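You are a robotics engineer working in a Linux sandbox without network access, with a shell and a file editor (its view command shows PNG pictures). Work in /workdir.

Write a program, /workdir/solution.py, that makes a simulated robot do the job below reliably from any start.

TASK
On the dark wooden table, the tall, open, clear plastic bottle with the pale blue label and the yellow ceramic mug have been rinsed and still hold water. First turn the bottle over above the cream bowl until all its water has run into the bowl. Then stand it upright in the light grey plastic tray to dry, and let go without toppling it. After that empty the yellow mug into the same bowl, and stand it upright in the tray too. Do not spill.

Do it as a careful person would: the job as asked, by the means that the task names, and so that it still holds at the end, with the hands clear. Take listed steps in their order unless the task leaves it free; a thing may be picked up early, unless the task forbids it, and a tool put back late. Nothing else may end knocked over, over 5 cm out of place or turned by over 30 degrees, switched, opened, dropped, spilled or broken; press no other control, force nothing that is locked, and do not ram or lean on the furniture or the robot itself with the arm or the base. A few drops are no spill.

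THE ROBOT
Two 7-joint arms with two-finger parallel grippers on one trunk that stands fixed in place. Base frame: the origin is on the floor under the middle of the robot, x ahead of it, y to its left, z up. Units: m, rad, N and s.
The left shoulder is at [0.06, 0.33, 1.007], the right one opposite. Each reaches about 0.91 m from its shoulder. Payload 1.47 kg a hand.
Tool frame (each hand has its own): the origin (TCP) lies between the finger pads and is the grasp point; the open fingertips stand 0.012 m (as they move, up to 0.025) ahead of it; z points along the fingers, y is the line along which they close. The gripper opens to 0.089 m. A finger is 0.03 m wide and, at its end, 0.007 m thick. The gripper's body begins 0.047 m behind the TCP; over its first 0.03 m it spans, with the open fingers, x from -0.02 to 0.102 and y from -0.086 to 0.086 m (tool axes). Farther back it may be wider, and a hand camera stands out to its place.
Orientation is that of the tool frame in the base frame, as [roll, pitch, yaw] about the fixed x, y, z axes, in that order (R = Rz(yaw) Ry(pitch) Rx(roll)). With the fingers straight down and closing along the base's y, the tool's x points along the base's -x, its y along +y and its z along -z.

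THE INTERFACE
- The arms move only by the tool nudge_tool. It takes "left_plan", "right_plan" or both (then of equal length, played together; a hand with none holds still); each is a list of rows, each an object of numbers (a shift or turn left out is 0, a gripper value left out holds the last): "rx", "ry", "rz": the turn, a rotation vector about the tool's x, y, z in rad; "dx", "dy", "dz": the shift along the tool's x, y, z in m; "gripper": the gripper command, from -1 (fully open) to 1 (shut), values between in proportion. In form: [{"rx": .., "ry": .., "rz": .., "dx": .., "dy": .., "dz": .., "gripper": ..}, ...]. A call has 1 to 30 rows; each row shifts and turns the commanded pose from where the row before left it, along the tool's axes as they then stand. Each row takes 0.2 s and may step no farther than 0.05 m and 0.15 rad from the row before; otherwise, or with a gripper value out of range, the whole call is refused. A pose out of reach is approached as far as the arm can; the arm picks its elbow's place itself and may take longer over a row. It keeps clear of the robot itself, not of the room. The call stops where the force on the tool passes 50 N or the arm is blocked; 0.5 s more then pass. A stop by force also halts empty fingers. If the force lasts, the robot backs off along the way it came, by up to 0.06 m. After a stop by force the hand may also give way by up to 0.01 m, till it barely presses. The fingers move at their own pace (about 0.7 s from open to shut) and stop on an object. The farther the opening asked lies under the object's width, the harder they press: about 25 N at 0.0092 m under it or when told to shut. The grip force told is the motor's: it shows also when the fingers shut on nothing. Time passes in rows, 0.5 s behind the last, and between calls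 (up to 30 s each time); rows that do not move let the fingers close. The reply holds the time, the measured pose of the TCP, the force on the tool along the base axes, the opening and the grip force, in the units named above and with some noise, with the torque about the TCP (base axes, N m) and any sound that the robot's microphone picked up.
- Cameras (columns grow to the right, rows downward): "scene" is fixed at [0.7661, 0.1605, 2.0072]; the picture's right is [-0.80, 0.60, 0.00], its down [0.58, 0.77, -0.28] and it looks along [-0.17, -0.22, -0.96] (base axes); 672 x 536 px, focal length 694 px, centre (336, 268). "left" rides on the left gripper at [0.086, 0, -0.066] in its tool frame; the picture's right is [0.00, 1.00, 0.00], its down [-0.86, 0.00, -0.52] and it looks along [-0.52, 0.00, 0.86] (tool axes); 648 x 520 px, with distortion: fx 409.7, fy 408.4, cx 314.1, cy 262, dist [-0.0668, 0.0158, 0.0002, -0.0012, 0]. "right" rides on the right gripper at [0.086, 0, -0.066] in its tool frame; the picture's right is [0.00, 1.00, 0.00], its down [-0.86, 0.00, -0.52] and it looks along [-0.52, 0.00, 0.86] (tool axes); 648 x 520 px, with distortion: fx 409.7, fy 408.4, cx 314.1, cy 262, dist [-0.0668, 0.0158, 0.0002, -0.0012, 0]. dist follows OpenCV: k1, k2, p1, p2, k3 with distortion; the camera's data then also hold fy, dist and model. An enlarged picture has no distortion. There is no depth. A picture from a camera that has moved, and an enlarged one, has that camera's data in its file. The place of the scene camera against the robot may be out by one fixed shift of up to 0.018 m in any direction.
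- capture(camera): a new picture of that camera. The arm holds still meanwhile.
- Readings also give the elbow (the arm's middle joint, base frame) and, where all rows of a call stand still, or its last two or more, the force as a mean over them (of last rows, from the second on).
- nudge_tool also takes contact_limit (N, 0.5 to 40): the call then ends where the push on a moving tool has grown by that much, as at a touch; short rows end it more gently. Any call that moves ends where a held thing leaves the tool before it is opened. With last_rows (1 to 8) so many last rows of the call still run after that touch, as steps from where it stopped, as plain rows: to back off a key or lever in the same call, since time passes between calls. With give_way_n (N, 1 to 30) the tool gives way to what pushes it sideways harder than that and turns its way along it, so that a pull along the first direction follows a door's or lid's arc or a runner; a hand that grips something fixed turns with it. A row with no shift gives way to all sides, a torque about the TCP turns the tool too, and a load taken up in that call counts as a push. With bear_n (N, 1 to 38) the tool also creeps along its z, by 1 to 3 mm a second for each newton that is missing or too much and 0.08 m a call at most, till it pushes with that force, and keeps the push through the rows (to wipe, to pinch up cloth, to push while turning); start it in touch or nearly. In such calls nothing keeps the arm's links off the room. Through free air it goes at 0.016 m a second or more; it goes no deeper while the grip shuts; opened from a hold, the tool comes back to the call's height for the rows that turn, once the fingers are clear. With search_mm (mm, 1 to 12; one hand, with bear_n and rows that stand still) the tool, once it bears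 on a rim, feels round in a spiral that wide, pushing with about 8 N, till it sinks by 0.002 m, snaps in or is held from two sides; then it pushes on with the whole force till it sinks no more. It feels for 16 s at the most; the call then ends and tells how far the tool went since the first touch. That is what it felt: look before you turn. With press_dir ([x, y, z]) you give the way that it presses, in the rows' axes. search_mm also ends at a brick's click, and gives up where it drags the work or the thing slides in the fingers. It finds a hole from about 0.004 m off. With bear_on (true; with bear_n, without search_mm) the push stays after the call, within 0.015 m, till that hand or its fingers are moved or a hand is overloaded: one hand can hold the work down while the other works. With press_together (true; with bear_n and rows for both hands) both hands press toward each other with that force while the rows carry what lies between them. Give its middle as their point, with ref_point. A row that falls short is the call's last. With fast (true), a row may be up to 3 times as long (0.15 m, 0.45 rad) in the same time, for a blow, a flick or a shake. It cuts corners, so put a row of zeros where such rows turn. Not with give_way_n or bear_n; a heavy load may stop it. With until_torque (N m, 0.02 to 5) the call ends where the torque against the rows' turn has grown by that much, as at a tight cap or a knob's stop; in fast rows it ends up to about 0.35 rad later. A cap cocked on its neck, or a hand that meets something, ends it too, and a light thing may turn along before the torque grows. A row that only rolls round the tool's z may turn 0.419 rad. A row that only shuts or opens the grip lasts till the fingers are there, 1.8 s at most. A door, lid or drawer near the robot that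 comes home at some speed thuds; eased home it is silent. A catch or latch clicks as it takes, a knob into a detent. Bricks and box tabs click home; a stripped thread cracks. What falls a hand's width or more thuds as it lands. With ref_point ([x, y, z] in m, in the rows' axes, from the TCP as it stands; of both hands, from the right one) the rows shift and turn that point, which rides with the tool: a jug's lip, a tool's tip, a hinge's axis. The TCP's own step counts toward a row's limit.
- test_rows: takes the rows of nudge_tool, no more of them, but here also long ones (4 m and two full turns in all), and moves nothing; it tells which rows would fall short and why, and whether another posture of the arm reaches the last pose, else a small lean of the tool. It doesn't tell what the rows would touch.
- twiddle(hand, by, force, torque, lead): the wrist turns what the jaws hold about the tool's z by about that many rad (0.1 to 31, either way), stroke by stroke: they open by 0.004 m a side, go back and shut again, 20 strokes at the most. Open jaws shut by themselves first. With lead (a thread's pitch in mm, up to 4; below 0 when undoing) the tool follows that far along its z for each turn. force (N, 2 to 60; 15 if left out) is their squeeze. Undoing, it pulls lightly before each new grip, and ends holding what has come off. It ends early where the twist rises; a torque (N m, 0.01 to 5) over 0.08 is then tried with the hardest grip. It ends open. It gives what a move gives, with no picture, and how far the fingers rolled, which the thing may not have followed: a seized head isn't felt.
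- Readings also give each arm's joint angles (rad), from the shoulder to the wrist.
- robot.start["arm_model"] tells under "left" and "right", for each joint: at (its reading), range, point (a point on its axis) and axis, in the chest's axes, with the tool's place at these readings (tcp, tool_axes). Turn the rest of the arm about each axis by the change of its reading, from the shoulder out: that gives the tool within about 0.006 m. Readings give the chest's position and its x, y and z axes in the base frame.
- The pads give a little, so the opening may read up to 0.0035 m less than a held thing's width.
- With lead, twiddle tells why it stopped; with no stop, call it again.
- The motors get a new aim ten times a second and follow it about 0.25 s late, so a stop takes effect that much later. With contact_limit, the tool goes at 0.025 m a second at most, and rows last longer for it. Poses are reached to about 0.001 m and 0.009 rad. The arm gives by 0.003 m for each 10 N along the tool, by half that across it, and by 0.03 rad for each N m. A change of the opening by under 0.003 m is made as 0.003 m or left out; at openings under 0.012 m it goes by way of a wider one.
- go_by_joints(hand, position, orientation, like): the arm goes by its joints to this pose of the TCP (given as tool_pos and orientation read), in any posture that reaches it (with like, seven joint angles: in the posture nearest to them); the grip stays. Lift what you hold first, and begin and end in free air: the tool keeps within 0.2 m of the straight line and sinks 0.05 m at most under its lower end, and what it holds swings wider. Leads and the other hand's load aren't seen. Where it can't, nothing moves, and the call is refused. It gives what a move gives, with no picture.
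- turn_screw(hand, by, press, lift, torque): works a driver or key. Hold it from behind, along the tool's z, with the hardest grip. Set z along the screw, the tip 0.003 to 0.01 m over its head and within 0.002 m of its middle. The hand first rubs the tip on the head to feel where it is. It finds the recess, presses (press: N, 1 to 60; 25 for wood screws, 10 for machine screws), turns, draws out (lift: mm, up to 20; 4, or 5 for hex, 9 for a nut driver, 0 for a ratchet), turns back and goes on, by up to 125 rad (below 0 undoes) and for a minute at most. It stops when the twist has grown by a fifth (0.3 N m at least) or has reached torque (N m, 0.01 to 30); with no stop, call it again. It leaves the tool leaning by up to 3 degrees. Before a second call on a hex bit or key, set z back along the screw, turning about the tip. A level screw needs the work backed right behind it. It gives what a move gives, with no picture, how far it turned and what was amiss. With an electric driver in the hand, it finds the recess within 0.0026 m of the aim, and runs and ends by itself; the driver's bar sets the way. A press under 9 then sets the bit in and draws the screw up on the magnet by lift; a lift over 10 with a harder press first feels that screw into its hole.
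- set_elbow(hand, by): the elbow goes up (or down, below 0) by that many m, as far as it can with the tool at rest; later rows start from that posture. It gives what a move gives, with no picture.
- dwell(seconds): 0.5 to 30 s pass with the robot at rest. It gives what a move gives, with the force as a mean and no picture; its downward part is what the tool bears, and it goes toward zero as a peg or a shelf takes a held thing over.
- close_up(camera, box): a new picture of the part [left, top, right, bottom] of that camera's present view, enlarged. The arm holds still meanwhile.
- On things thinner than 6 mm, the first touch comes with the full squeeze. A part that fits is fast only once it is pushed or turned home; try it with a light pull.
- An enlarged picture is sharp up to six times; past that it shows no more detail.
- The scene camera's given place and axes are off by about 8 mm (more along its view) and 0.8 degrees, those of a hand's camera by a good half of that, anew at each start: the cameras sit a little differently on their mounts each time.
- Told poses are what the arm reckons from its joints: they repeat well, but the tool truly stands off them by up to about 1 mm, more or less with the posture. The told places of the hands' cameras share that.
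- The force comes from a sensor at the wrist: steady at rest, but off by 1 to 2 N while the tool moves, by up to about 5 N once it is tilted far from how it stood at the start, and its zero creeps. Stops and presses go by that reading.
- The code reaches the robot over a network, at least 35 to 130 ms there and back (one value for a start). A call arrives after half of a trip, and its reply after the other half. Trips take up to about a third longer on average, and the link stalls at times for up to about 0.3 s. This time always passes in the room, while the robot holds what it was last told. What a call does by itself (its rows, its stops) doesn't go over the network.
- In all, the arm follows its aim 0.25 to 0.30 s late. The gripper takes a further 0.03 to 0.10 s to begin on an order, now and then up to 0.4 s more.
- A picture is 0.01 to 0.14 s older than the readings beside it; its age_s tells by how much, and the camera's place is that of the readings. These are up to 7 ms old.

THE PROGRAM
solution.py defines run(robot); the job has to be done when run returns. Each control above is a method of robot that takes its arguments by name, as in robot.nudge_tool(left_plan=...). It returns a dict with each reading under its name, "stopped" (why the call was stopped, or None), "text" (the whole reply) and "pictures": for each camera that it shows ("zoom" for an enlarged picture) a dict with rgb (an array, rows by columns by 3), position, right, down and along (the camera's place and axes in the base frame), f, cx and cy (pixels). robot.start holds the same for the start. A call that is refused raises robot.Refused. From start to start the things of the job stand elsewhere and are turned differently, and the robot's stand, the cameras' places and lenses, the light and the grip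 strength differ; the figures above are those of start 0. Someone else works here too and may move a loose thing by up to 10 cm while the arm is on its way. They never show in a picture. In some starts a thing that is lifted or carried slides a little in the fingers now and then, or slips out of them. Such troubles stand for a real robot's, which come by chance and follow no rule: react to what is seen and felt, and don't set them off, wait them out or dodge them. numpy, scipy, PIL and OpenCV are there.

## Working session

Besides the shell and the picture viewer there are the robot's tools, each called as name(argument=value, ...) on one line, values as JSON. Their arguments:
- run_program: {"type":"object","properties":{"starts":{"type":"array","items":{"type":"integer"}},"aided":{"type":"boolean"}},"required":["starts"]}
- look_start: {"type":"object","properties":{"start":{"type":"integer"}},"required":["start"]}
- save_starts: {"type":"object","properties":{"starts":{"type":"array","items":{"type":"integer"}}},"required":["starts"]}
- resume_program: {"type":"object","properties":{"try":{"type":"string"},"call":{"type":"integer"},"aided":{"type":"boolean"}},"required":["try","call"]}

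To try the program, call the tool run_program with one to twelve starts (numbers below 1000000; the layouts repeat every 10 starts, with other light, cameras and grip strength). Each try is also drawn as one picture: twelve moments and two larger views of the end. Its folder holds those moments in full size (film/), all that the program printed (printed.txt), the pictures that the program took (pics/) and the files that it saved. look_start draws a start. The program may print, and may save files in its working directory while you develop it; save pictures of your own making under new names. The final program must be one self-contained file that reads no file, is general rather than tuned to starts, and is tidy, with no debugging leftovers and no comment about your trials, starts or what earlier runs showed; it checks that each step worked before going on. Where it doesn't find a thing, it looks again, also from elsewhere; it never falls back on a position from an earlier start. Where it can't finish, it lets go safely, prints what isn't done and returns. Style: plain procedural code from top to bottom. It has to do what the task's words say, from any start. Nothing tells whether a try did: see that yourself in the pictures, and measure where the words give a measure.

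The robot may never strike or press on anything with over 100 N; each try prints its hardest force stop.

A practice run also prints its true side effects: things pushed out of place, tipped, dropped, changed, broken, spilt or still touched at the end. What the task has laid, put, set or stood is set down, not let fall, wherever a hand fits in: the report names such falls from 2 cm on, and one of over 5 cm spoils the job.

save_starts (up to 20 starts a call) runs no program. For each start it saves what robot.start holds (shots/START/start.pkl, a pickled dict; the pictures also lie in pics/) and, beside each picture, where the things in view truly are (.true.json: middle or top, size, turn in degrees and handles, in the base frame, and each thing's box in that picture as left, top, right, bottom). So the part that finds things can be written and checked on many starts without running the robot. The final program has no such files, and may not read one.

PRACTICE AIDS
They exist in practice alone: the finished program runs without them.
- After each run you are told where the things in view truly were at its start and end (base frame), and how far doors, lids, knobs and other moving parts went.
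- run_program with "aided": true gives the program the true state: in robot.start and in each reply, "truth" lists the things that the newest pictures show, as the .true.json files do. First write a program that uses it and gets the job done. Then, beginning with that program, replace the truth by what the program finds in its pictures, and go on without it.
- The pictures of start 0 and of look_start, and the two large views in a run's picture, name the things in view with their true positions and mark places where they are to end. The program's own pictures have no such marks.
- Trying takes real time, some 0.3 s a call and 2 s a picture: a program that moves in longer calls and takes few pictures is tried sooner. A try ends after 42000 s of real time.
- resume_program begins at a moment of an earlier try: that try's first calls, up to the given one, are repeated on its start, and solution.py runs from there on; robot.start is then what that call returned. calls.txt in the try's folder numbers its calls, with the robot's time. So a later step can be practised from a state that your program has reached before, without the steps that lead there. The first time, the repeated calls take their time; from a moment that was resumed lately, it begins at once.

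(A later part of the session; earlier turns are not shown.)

```bash
cd /workdir/dev; ls; wc -l p*.py; ls ../runs | tail -20
```

```text
build.sh
dbg.py
e1.py
e2.py
e3.py
e4.py
e5.py
e6.py
ends.py
fault.py
final_016.py
fitshape.py
good_012.py
kin.py
lib.py
maps.py
mkfault.py
modes.py
off.py
old_p2_b.py
old_p3_a.py
old_p3_b.py
old_p5_a.py
old_p5_b.py
oldprof.py
p1_geom.py
p2_move.py
p3_see.py
p4_plan.py
p5_act.py
sheet.py
sim.py
summ.py
t1.py
t10.py
t11.py
t12.py
t13.py
t14.py
t2.py
t20.py
t21.py
t22.py
t23.py
t24.py
t25.py
t26.py
t27.py
t28.py
t29.py
t3.py
t30.py
t31.py
t32.py
t33.py
t34.py
t35.py
t36.py
t37.py
t38.py
t39.py
t4.py
t40.py
t41.py
t42.py
t43.py
t44.py
t45.py
t5.py
t6.py
t7.py
t8.py
t9.py
v021
watch.py
  235 p1_geom.py
   85 p2_move.py
  344 p3_see.py
  213 p4_plan.py
  315 p5_act.py
 1192 total
016_start70
016_start71
017_start60
018_start1
018_start4
018_start60
018_start8
018_start9
019_start9
020_start9
021_start1
021_start3
021_start60
021_start9
022_start9
023_start1
023_start3
023_start5
023_start60
023_start9
```

```bash
cd /workdir/dev; cat p5_act.py
```

```text
# ---------------------------------------------------------------- keeping track of the things

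def sight(world, name, first="scene"):
    """A thing's place (or None) by one camera after the other, and the views that it took."""
    views, known = [], world["things"].get(name)
    area = REACH_AREA if known is None else [(middle - 0.12, middle + 0.12) for middle in known[:2, 3]]
    for camera in dict.fromkeys((first, "scene") + HANDS):
        views.append(look(world, camera))
        place = agreed_place(world, views, name, area)
        if place is not None and known is not None and apart(place, known) < 0.012:
            break
    return place, views


def locate(world, name, first="scene"):
    """Bring a thing's place up to date; search the whole table, and from other spots, if need be."""
    place, views = sight(world, name, first)
    if place is None:
        place = agreed_place(world, views, name, REACH_AREA)
    for hand, swing in [(hand, swing) for swing in (0.5, -0.5) for hand in HANDS if at_home(world, hand)]:
        if place is None:
            move(world, hand, raised(home_pose(hand), 0.04) @ frame(rotation=turn([swing, -0.2, 0])))
            place = agreed_place(world, [look(world, hand)], name, REACH_AREA)
            move(world, hand, home_pose(hand))
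    if place is None:
        raise Trouble(f"the {name} is not seen standing on the table")
    if name not in GRIP or name not in world["things"] or shifted(name, place, world["things"][name]):
        world["things"][name] = place


def follow_moves(world):
    """Find those things anew that are plainly not where they were."""
    view = look(world, "scene")
    for name, known in world["things"].items():
        if name not in world["held"].values() and share_in_view(view, name, known) > 0.8:
            sure, pose = recognise(view, name, known)
            if sure < 0.5 or shifted(name, pose, known):
                place = sight(world, name)[0]
                if place is not None and shifted(name, place, known):
                    world["things"][name] = place


def survey(world, phase=0.0):
    """Calibrate the cameras, find the things of the job and map all else that stands on the table."""
    series = []
    for hand in HANDS:
        go_home(world, hand)
    for hand in HANDS:
        series.append([])
        for shift in np.vstack([circle(0.05, 0.0, 3) @ turn(phase * UP) @ turn([0, 0.55, 0]), [0, 0, 0]]):
            move(world, hand, home_pose(hand) @ frame(shift))
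            series[-1].append(look(world, hand))
        calibrate_hand_camera(world, hand, series[-1])
    views = [neighbours[-1] for neighbours in series]
    for name in COLOUR:
        place = agreed_place(world, views, name, REACH_AREA)
        if place is not None:
            world["things"][name] = place
    views.append(look(world, "scene"))
    calibrate_scene_camera(world, views[-1])
    for name in COLOUR:
        if name not in world["things"]:
            locate(world, name)
    map_clutter(world, series, views)


def sag_seen(world, hand, bias):
    """How far the held vessel has sunk between the fingers, beyond what is known of; 0 if none shows."""
    measure = bottle_sag if world["held"][hand] == "bottle" else mug_sag
    sag = measure(look(world, hand, masked=[OTHER[hand]]), tool_pose(world, hand), world["hold"])
    return 0.0 if sag is None else sag - bias


def check_hold(world, hand):
    """Look whether the held vessel still sits in the fingers as it is thought to."""
    name, sag = world["held"][hand], sag_seen(world, hand, world["sag at grasp"])
    if abs(sag) > SLIDE[name][0]:
        world["hold"] = backed(world["hold"], sag)
        raise Trouble(f"the {name} slid in the fingers")


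def fit_to_go_on(world, name):
    """Whether the held vessel is empty, or else sits well enough in the fingers to be poured."""
    return name in world["poured"] or np.linalg.inv(world["hold"])[2, 3] - GRIP[name][0] < SLIDE[name][1]


def in_tray(world, name):
    position = (np.linalg.inv(world["things"]["tray"]) @ world["things"][name])[:2, 3]
    return (np.abs(position) < TRAY_HALF - PROFILE[name][0][0]).all()


def water_rose(world, name):
    """Whether the water in the bowl has been seen to rise by this vessel's; None while the bowl is hidden."""
    if name in world["levels"]:
        return True
    for camera in ("scene",) + HANDS:
        view = look(world, camera)
        sure, pose = recognise(view, "bowl", world["things"]["bowl"])
        if sure > 0.7 and share_in_view(view, "bowl", pose) > 0.8:
            level = water_level(view, pose)
            if level > max(world["levels"].values(), default=0.0) + 0.0015:
                world["levels"][name] = level
            return name in world["levels"]
    return None


def bare_spots(world, camera, name):
    """Free spots of bare wood between the arms, the handiest first."""
    view, spots = look(world, camera), spots_in((0.45, 0.8), (-0.15, 0.151), 0.03)
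    bare = sample(np.float32(bare_wood(view)), project(view, spots[:, None] + circle(0.05, 0.0, 16))).min(1) > 0.5
    spots = spots[bare & (cv2.dilate(height_map(world, [name]), disc(0.05))[cells(spots)] == 0)]
    return spots[np.argsort(np.linalg.norm(spots - [0.6, 0.0, TABLE_Z], axis=1))]


# ---------------------------------------------------------------- the steps of the job

def go_home(world, hand):
    """Take the hand to where it waits, with the elbow swung outward: from there the wrist stays high in a grasp."""
    arm = world["arms"][hand]
    move(world, hand, plan_home(world, hand), 0.2, 0.6)
    now, wanted = forward(arm, np.array([joints_of(world, hand), rest_joints(arm, hand)]))[1][:, 3, 2]
    if abs(wanted - now) > 0.005:
        world["reading"] = world["robot"].set_elbow(hand=hand, by=float(wanted - now))


def let_go(world, hand):
    """Open the fingers, draw the hand back and take it to where it waits."""
    set_fingers(world, hand, -1.0)
    way = plan_retreat(world, hand)
    move(world, hand, way[:4], 0.07)
    move(world, hand, way[4:])
    go_home(world, hand)


def right_vessel(world, hand):
    """Turn the held vessel upright, and raise it to where it is carried; if it was tipped, well above the bowl."""
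    vessel = tool_pose(world, hand) @ world["hold"]
    swing = np.cross(vessel[:3, 2], UP)
    standing = frame(vessel[:3, 3], turn(swing * tilt_of(vessel) / max(np.linalg.norm(swing), 1e-6)) @ vessel[:3, :3])
    height = CARRY[world["held"][hand]] if tilt_of(vessel) < 0.1 else 0.12
    tool = at_height(standing, max(vessel[2, 3], TABLE_Z + height)) @ np.linalg.inv(world["hold"])
    tool[:2, 3] = tool_pose(world, hand)[:2, 3]
    move(world, hand, tool, GENTLE)


def approach(world, hand, name, stages, camera="scene"):
    """Go toward a thing stage by stage, while it and the hand's load stay put. Returns its place as last seen."""
    planned = world["things"][name]
    for stage in stages:
        move(world, hand, stage)
        if hand in world["held"]:
            check_hold(world, hand)
        place, views = sight(world, name, camera)
        if place is None and max(share_in_view(view, name, planned) for view in views) > 0.6:
            raise Trouble(f"the {name} is not where it was")
        if place is not None and shifted(name, place, planned):
            world["things"][name] = place
            raise Trouble(f"the {name} has been moved")
    return planned if place is None else place


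def grasp(world, hand, name):
    """Take the vessel from the side, aiming anew by the hand's camera on the last stretch."""
    way, yaw = plan_grasp(world, hand, name)
    approach(world, hand, name, (way[:10], way[10:16]))
    stage = way[16:]
    for gaps in ((STAND_OFF, 0.06), (0.06, 0.0)):
        world["things"][name] = approach(world, hand, name, [stage], hand)
        stage = backed(grip_pose(name, world["things"][name], yaw), np.array(gaps))
    move(world, hand, stage, 0.07)
    set_fingers(world, hand, 1.0)
    if not grips(world, hand, name):
        raise Trouble(f"the fingers did not close on the {name}")
    world["held"][hand], world["hold"] = name, np.linalg.inv(stage[-1]) @ world["things"][name]
    world["sag at grasp"] = sag_seen(world, hand, 0.0)


def lift_vessel(world, hand, name):
    """Raise the vessel gently, as it holds water. If it stays behind in the fingers, set it back to take it anew."""
    rise = raised(tool_pose(world, hand), np.linspace(0, CARRY["mug"], 18))
    move(world, hand, rise[-1], GENTLE)
    if sag_seen(world, hand, world["sag at grasp"]) > SLIDE[name][0]:
        nudge(world, hand, rows_between(rise[::-1]), contact_limit=4)
        raise Trouble(f"the {world['held'].pop(hand)} did not come along with the fingers")
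    right_vessel(world, hand)


def pour(world, hand, name):
    """Carry the vessel to the bowl, tip it slowly, let it drain and right it."""
    follow_moves(world)
    locate(world, "bowl", OTHER[hand])
    way, poses, tilts = plan_pour(world, hand, name)
    early, flowing = tilts < FLOW[name][0] - 0.2, tilts < FLOW[name][1]
    approach(world, hand, "bowl", (way[:6], way[6:], poses[early]))
    move(world, hand, poses[flowing & ~early], 0.05, 0.13)
    move(world, hand, poses[~flowing], 0.08, 0.3)
    nudge(world, hand, [{}] * 15)
    world["poured"].append(name)
    move(world, hand, poses[::-1])


def set_down(world, hand, name, place):
    """Lower the held vessel from above its place until it stands, and let go. An early touch is felt for twice."""
    goal = place @ np.linalg.inv(world["hold"])
    move(world, hand, raised(goal, HOVER), 0.08)
    early = lower_to_touch(world, hand) - goal[2, 3]
    if early > 0.008:
        move(world, hand, raised(tool_pose(world, hand), 0.008), GENTLE)
        early = lower_to_touch(world, hand) - goal[2, 3]
    if early > 0.022:
        world["hold"] = backed(world["hold"], early)
        raise Trouble(f"the {name} met something above its place")
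    world["things"][world["held"].pop(hand)] = place
    let_go(world, hand)


def stand_in_tray(world, hand, name):
    """Carry the vessel to the tray; from there the bowl is in sight. If its water has not risen, pour once more."""
    follow_moves(world)
    way, place = plan_set_down(world, hand, name, *tray_spots(world, name))
    approach(world, hand, "tray", (way[:6], way[6:]))
    if world["poured"].count(name) == 1 and water_rose(world, name) is False:
        pour(world, hand, name)
    else:
        set_down(world, hand, name, place)


def put_aside(world, hand, name, taker):
    """Stand the held vessel where it stood, or on bare wood; where the taker's hand, if one is named, can get at it."""
    former = [] if taker else [world["things"][name][:3, 3]]
    for spot in former + list(bare_spots(world, OTHER[hand], name)[:20]):
        try:
            way, place = plan_set_down(world, hand, name, spot[None], np.zeros(1))
            if taker:
                plan_grasp(dict(world, things={**world["things"], name: place}, held={}), taker, name, test=False)
        except OutOfReach:
            continue
        move(world, hand, way)
        return set_down(world, hand, name, place)
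    raise OutOfReach(f"there is no spot at which to put the {name} down")


def free_hand(world, hand, taker=None):
    """See to it that a hand is empty and out of the way."""
    if hand in world["held"]:
        right_vessel(world, hand)
        put_aside(world, hand, world["held"][hand], taker)
    elif not at_home(world, hand):
        let_go(world, hand)


def empty_and_stand(world, name):
    """Work on a vessel until it is seen standing empty in the tray. After a trouble, go on from how things are."""
    hand = "left" if world["things"][name][1, 3] > 0.03 else "right"
    world["standing"].discard(name)
    for attempt in range(ATTEMPTS):
        try:
            free_hand(world, OTHER[hand], taker=hand)
            if hand in world["held"] and fit_to_go_on(world, name):
                right_vessel(world, hand)
            else:
                free_hand(world, hand)
                if attempt % 5 == 4:
                    survey(world, phase=attempt)
                follow_moves(world)
                locate(world, name)
                if name in world["poured"] and in_tray(world, name):
                    water_rose(world, name)
                    world["standing"].add(name)
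                    return
                grasp(world, hand, name)
                lift_vessel(world, hand, name)
            if name not in world["poured"]:
                pour(world, hand, name)
            stand_in_tray(world, hand, name)
        except OutOfReach:
            hand = OTHER[hand]
        except (Trouble, world["robot"].Refused) as trouble:
            print("Trying again:", trouble)
    raise Trouble(f"no attempt with the {name} succeeded")


def report(world):
    for name in GRIP:
        if name in world["levels"]:
            print(f"Done: the {name} is emptied into the bowl.")
        elif name in world["poured"]:
            print(f"Not sure: the {name} was tipped over the bowl, but the water there was not seen to rise.")
        else:
            print(f"Not done: the {name} is not emptied.")
        if name in world["standing"]:
            print(f"Done: the {name} stands in the tray.")
        else:
            print(f"Not done: the {name} does not stand in the tray.")


def run(robot):
    world = {"robot": robot, "reading": robot.start, "arms": {hand: arm_model(robot.start, hand) for hand in HANDS},
             "mount": {camera: np.eye(4) for camera in HANDS + ("scene",)}, "wood": {},
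             "things": {}, "clutter": np.zeros(MAP_SHAPE, np.float32),
             "held": {}, "hold": None, "sag at grasp": 0.0, "poured": [], "levels": {}, "standing": set()}
    try:
        survey(world)
        empty_and_stand(world, "bottle")
        empty_and_stand(world, "mug")
        # The bottle has to be standing still, now that the mug has been put beside it.
        empty_and_stand(world, "bottle")
    except (Trouble, robot.Refused) as trouble:
        print("Giving up:", trouble)
        for hand in HANDS * 2:
            try:
                free_hand(world, hand)
            except (Trouble, robot.Refused) as hindrance:
                print(f"While freeing the {hand} hand:", hindrance)
    report(world)
```

```bash
cd /workdir/dev; cat p1_geom.py p2_move.py
```

```text
"""Empty the bottle and then the mug into the bowl, and stand each of them in the tray.

The cameras find the four things of the job by their colour and outline, and map how high all else stands.
Each way of an arm is picked from many, by the room that it leaves and by the arm's reach. What is known is kept
in one dict, world; poses are 4 x 4 matrices in the base frame, in m and rad.
"""

import cv2
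import numpy as np
from scipy.optimize import least_squares
from scipy.spatial.transform import Rotation

TABLE_Z = 0.95
UP = np.array([0.0, 0.0, 1.0])
HANDS = ("left", "right")
OTHER = {"left": "right", "right": "left"}
FULL_OPENING = 0.089
REST = np.array([1.15, -1.1, -0.4, 2.05, -0.85, 1.15, 0.45])  # joint angles with the elbow swung outward
TRAVEL_Z = TABLE_Z + 0.36
GENTLE = 0.03  # the speed at which a vessel is raised
ATTEMPTS = 18

# Round things, as (radius, height) from the foot to the top.
PROFILE = {
    "bottle": [(0.0305, 0.0), (0.0315, 0.003), (0.0315, 0.157), (0.0285, 0.166), (0.0145, 0.189), (0.016, 0.198),
               (0.015, 0.218)],
    "mug": [(0.035, 0.0), (0.037, 0.005), (0.039, 0.092), (0.037, 0.095)],
    "bowl": [(0.03, 0.0), (0.051, 0.014), (0.058, 0.032), (0.065, 0.053), (0.064, 0.056)],
}
HANDLE = [(0.039, 0.022), (0.066, 0.026), (0.078, 0.042), (0.078, 0.07), (0.068, 0.085), (0.039, 0.085)]
TRAY_HALF = np.array([0.1165, 0.082])
TRAY_HEIGHT, TRAY_FLOOR, TRAY_CORNER, TRAY_TAPER = 0.035, 0.004, 0.018, 0.018
NECK_RING = (0.015, 0.2)

# How each vessel is held (height of the grip, dip of the fingers, how far the grip stays short
# of the axis), and the tilts at which it begins to pour, has all but run out, and drains.
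GRIP = {"bottle": (0.10, 0.10, 0.0), "mug": (0.066, 0.30, 0.004)}
FLOW = {"bottle": np.radians([80, 125, 155]), "mug": np.radians([55, 100, 120])}
# The least slide in the fingers that the hand's camera can tell, and the most with which a vessel is still poured.
SLIDE = {"bottle": (0.01, 0.025), "mug": (0.006, 0.011)}
# How high a vessel is carried. The bottle's neck would catch in the fingers; the mug has nothing to catch it.
CARRY = {"bottle": 0.12, "mug": 0.025}


class Trouble(Exception):
    """A step did not work."""


class OutOfReach(Trouble):
    """An arm has no clear way to do a step."""


# ---------------------------------------------------------------- geometry

def turn(vector):
    """Rotation matrices for rotation vectors."""
    vector = np.array(vector, float)
    return Rotation.from_rotvec(vector.reshape(-1, 3)).as_matrix().reshape(vector.shape + (3,))


def turn_vector(matrix):
    return Rotation.from_matrix(matrix.reshape(-1, 3, 3)).as_rotvec().reshape(matrix.shape[:-1])


def frame(position=(0, 0, 0), rotation=np.eye(3)):
    """4 x 4 poses; positions and rotations may be stacked."""
    position = np.asarray(position, float)
    pose = np.zeros(np.broadcast_shapes(position.shape[:-1], rotation.shape[:-2]) + (4, 4))
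    pose[..., :3, :3], pose[..., :3, 3], pose[..., 3, 3] = rotation, position, 1.0
    return pose


def upright(position, yaw):
    return frame(position, turn(np.multiply.outer(yaw, UP)))


def raised(pose, by):
    return frame(np.multiply.outer(by, UP)) @ pose


def at_height(pose, z):
    return raised(pose, z - pose[..., 2, 3])


def backed(pose, by):
    return pose @ frame(np.multiply.outer(by, -UP))


def carried(pose, points):
    """Points given in the frame of a pose, in the base frame."""
    return points @ np.swapaxes(pose[..., :3, :3], -1, -2) + pose[..., None, :3, 3]


def heading(vector):
    return np.arctan2(vector[..., 1], vector[..., 0])


def apart(pose, other):
    return np.linalg.norm(pose[..., :2, 3] - other[..., :2, 3], axis=-1)


def tilt_of(pose):
    return np.arccos(np.clip(pose[2, 2], -1, 1))


def shifted(name, pose, other):
    """Whether two poses of a thing differ by more than the cameras may err."""
    turned = name == "tray" and abs(np.sin(heading(pose[:3, 0]) - heading(other[:3, 0]))) > 0.1
    return turned or apart(pose, other) > (0.02 if name in GRIP else 0.015)


def wrapped(angle):
    return (angle + np.pi) % (2 * np.pi) - np.pi


def blend(start, end, share):
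    """The poses at the given shares of the way from start to end."""
    start, end, share = start[..., None, :, :], end[..., None, :, :], np.asarray(share)[:, None]
    swing = turn_vector(np.swapaxes(start[..., :3, :3], -1, -2) @ end[..., :3, :3])
    position = start[..., :3, 3] + share * (end[..., :3, 3] - start[..., :3, 3])
    return frame(position, start[..., :3, :3] @ turn(share * swing))


def leg(start, end, steps):
    return blend(start, end, np.arange(1, steps + 1) / steps)


def through(start, *stops):
    """Routes from a pose through stops, each given with its number of steps."""
    poses = np.broadcast_arrays(start, *[pose for pose, _ in stops])
    return np.concatenate([leg(a, b, steps) for a, b, (_, steps) in zip(poses, poses[1:], stops)], -3)


def level_hand(position, yaw, dip):
    """A tool pose with the camera on top and the fingers dipping a little below the level."""
    along_x = np.array([[0.0, 0, 1], [0, -1, 0], [1, 0, 0]])
    return upright(position, yaw) @ frame(rotation=turn([0, dip, 0]) @ along_x)


# ---------------------------------------------------------------- shapes

def circle(radius, height, count):
    angle = np.linspace(0, 2 * np.pi, count, endpoint=False)
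    return np.column_stack([radius * np.cos(angle), radius * np.sin(angle), np.full(count, height)])


BALL = np.vstack([circle(np.cos(angle), np.sin(angle), 10) for angle in np.linspace(-1.3, 1.3, 6)])


def box(*spans, step=0.012):
    """Points on the faces of a box."""
    lines = [np.linspace(low, high, int(np.ceil((high - low) / step)) + 1) for low, high in spans]
    points = np.stack(np.meshgrid(*lines), -1).reshape(-1, 3)
    return points[(np.isclose(points, points.min(0)) | np.isclose(points, points.max(0))).any(1)]


def vessel_points(name):
    radius, height = np.array(PROFILE[name]).T
    points = [circle(np.interp(z, height, radius), z, 20) for z in np.linspace(0, height[-1], 14)]
    points.append(circle(radius[0] / 2, 0.0, 8))
    if name == "mug":
        points += [np.linspace([a[0], y, a[1]], [b[0], y, b[1]], 4)
                   for a, b in zip(HANDLE, HANDLE[1:]) for y in (-0.006, 0.006)]
    return np.vstack(points)


def hand_parts(opening):
    """The convex parts of a hand, as points in its tool frame."""
    finger = box((-0.015, 0.015), (opening / 2, opening / 2 + 0.012), (-0.04, 0.041 - 0.32 * opening))
    lever = box((-0.008, 0.008), (0.04, 0.06 + 0.3 * opening), (-0.09, -0.045))
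    return [finger, finger * [1, -1, 1], lever, lever * [1, -1, 1],
            box((-0.027, 0.027), (-0.051, 0.051), (-0.1, -0.047), step=0.018),
            box((-0.036, 0.036), (-0.052, 0.052), (-0.18, -0.1), step=0.022),
            box((-0.056, -0.03), (-0.017, 0.017), (-0.122, -0.083), step=0.014),
            box((0.07, 0.11), (-0.014, 0.014), (-0.1, -0.066), step=0.014),
            np.vstack([circle(0.04, z, 12) for z in np.linspace(-0.29, -0.19, 6)])]


# ---------------------------------------------------------------- the arms

def arm_model(start, hand):
    model = {key: np.array(value, float) for key, value in start["arm_model"][hand].items()}
    chest = frame(start["chest position"], np.array(start["chest axes"]).T)
    model["point"] = carried(chest, model["point"])
    model["axis"] = model["axis"] @ chest[:3, :3].T / np.linalg.norm(model["axis"], axis=1)[:, None]
    model["tool"] = chest @ frame(model["tcp"], turn(turn_vector(model["tool_axes"].T)))
    return model


def forward(arm, joints):
    """The tool's pose, and a point and the direction of each joint's axis."""
    motion, points, axes = frame(np.zeros(joints.shape[:-1] + (3,))), [], []
    for i, (point, axis) in enumerate(zip(arm["point"], arm["axis"])):
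        points.append(motion[..., :3, :3] @ point + motion[..., :3, 3])
        axes.append(motion[..., :3, :3] @ axis)
        rotation = turn((joints[..., i, None] - arm["at"][i]) * axis)
        motion = motion @ frame(point - rotation @ point, rotation)
    return motion @ arm["tool"], np.stack(points, -2), np.stack(axes, -2)


def rehearse(arm, joints, paths):
    """The joint angles along each of many tool paths, and how far the tool misses each path."""
    joints = np.broadcast_to(joints, (len(paths), 7))
    track, miss = [], np.zeros(len(paths))
    for goal in np.swapaxes(paths, 0, 1):
        for _ in range(4):
            tool, points, axes = forward(arm, joints)
            error = np.hstack([goal[:, :3, 3] - tool[:, :3, 3],
                               0.3 * turn_vector(goal[:, :3, :3] @ np.swapaxes(tool[:, :3, :3], 1, 2))])
            effect = np.concatenate([np.cross(axes, tool[:, None, :3, 3] - points), 0.3 * axes], 2)
            normal = np.swapaxes(effect, 1, 2) @ effect + 1e-4 * np.eye(6)
            step = (effect @ np.linalg.solve(normal, error[..., None]))[..., 0]
            joints = joints + step / np.maximum(1.0, np.abs(step).max(1, keepdims=True) / 0.25)
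        track.append(joints)
        miss = np.maximum(miss, np.linalg.norm(error, axis=1))
    return np.stack(track, 1), miss


def joint_room(arm, track):
    """The least angle that is left, on each track, to a joint's limit or to a straight elbow."""
    low, high = arm["range"].T.copy()
    low[3] = 0.55
    return np.minimum(track - low, high - track).min((1, 2))


def arm_balls(arm, joints):
    """The middles and radii of balls that cover the arm from the elbow to the wrist."""
    _, points, axes = forward(arm, joints)
    elbow, wrist = points[..., 3, :], points[..., 5, :]
    forearm = axes[..., 4, :] * np.sign(((wrist - elbow) * axes[..., 4, :]).sum(-1, keepdims=True))
    middles = [elbow] + [wrist - back * forearm for back in (0.3, 0.22, 0.15, 0.08)]
    middles += [wrist + side * axes[..., 5, :] for side in (-0.035, 0.035)]
    return np.stack(middles, -2), np.array([0.08, 0.065, 0.06, 0.075, 0.08, 0.05, 0.05])


# ---------------------------------------------------------------- moving

def tool_pose(world, hand):
    reading = world["reading"]
    return frame(reading[hand + "_tool_pos"], Rotation.from_euler("xyz", reading[hand + "_orientation"]).as_matrix())


def joints_of(world, hand):
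    return np.array(world["reading"][hand + "_joint angles"])


def rows_between(poses):
    steps = np.linalg.inv(poses[:-1]) @ poses[1:]
    values = np.hstack([steps[:, :3, 3], turn_vector(steps[:, :3, :3])])
    return [dict(zip(("dx", "dy", "dz", "rx", "ry", "rz"), map(float, row))) for row in values]


def paced(poses, speed, spin):
    """One pose for each row of a smooth run through the given ones, at so many m and rad a second."""
    steps = np.linalg.inv(poses[:-1]) @ poses[1:]
    seconds = np.maximum(np.linalg.norm(steps[:, :3, 3], axis=1) / speed,
                         np.linalg.norm(turn_vector(steps[:, :3, :3]), axis=1) / spin)
    clock = np.concatenate([[0.0], np.cumsum(seconds + 1e-6)])
    pace = np.convolve(np.ones(int(np.ceil(clock[-1] / 0.2))), np.ones(3))
    places = np.interp(np.cumsum(pace) / pace.sum() * clock[-1], clock, np.arange(len(poses)))
    indices = np.minimum(places.astype(int), len(poses) - 2)
    return np.array([blend(poses[i], poses[i + 1], [place - i])[0] for i, place in zip(indices, places)])


def grips(world, hand, name):
    """Whether the fingers stand as far apart as the vessel's body is wide."""
    return abs(world["reading"][hand + "_opening"] + 0.003 - 2 * np.max(PROFILE[name], 0)[0]) < 0.008


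def feel_hold(world, hand):
    """Notice by the opening when the held vessel has left the fingers, or the bottle hangs by its neck."""
    name, sag = world["held"][hand], NECK_RING[1] - np.linalg.inv(world["hold"])[2, 3]
    if world["reading"][hand + "_opening"] < 0.015:
        raise Trouble(f"the {world['held'].pop(hand)} slipped out of the fingers")
    if name == "bottle" and not grips(world, hand, name) and sag > 0.03:
        world["hold"] = backed(world["hold"], sag)
        raise Trouble("the bottle slid down to its neck")


def nudge(world, hand, rows, **options):
    """Play rows and tell why they were stopped, if they were."""
    world["reading"] = world["robot"].nudge_tool(**{hand + "_plan": rows}, **options)
    stopped = world["reading"]["stopped"]
    if stopped:
        world["reading"] = world["robot"].dwell(seconds=0.5)
    if hand in world["held"]:
        feel_hold(world, hand)
    return stopped


def set_fingers(world, hand, command):
    nudge(world, hand, [{"gripper": command}, {}, {}])


def move(world, hand, path, speed=0.15, spin=0.5):
    """Go through free air along a path, or to a single pose."""
    poses = paced(np.concatenate([tool_pose(world, hand)[None], path.reshape(-1, 4, 4)]), speed, spin)
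    for part in np.array_split(poses, int(np.ceil(len(poses) / 30))):
        stopped = nudge(world, hand, rows_between(np.concatenate([tool_pose(world, hand)[None], part])))
        error = np.linalg.inv(tool_pose(world, hand)) @ part[-1]
        if stopped or np.linalg.norm(error[:3, 3]) > 0.008 or np.linalg.norm(turn_vector(error[:3, :3])) > 0.06:
            raise Trouble(f"the {hand} hand did not get through: {stopped or 'it fell short'}")


def lower_to_touch(world, hand):
    """Go straight down, slowly, until something bears the hand or its load. Returns the tool's height there."""
    for _ in range(4):
        if nudge(world, hand, rows_between(raised(tool_pose(world, hand), -0.0015 * np.arange(21))), contact_limit=4):
            return tool_pose(world, hand)[2, 3]
    raise Trouble(f"the {hand} hand met nothing to set its load on")


def home_pose(hand):
    """Where a hand waits: above the table's near edge, with its camera on the table."""
    side, yaw = {"left": (0.33, -0.12), "right": (-0.29, 0.45)}[hand]
    return level_hand([0.42, side, 1.36], yaw, 0.5)


def at_home(world, hand):
    return np.allclose(tool_pose(world, hand), home_pose(hand), atol=0.02)
```

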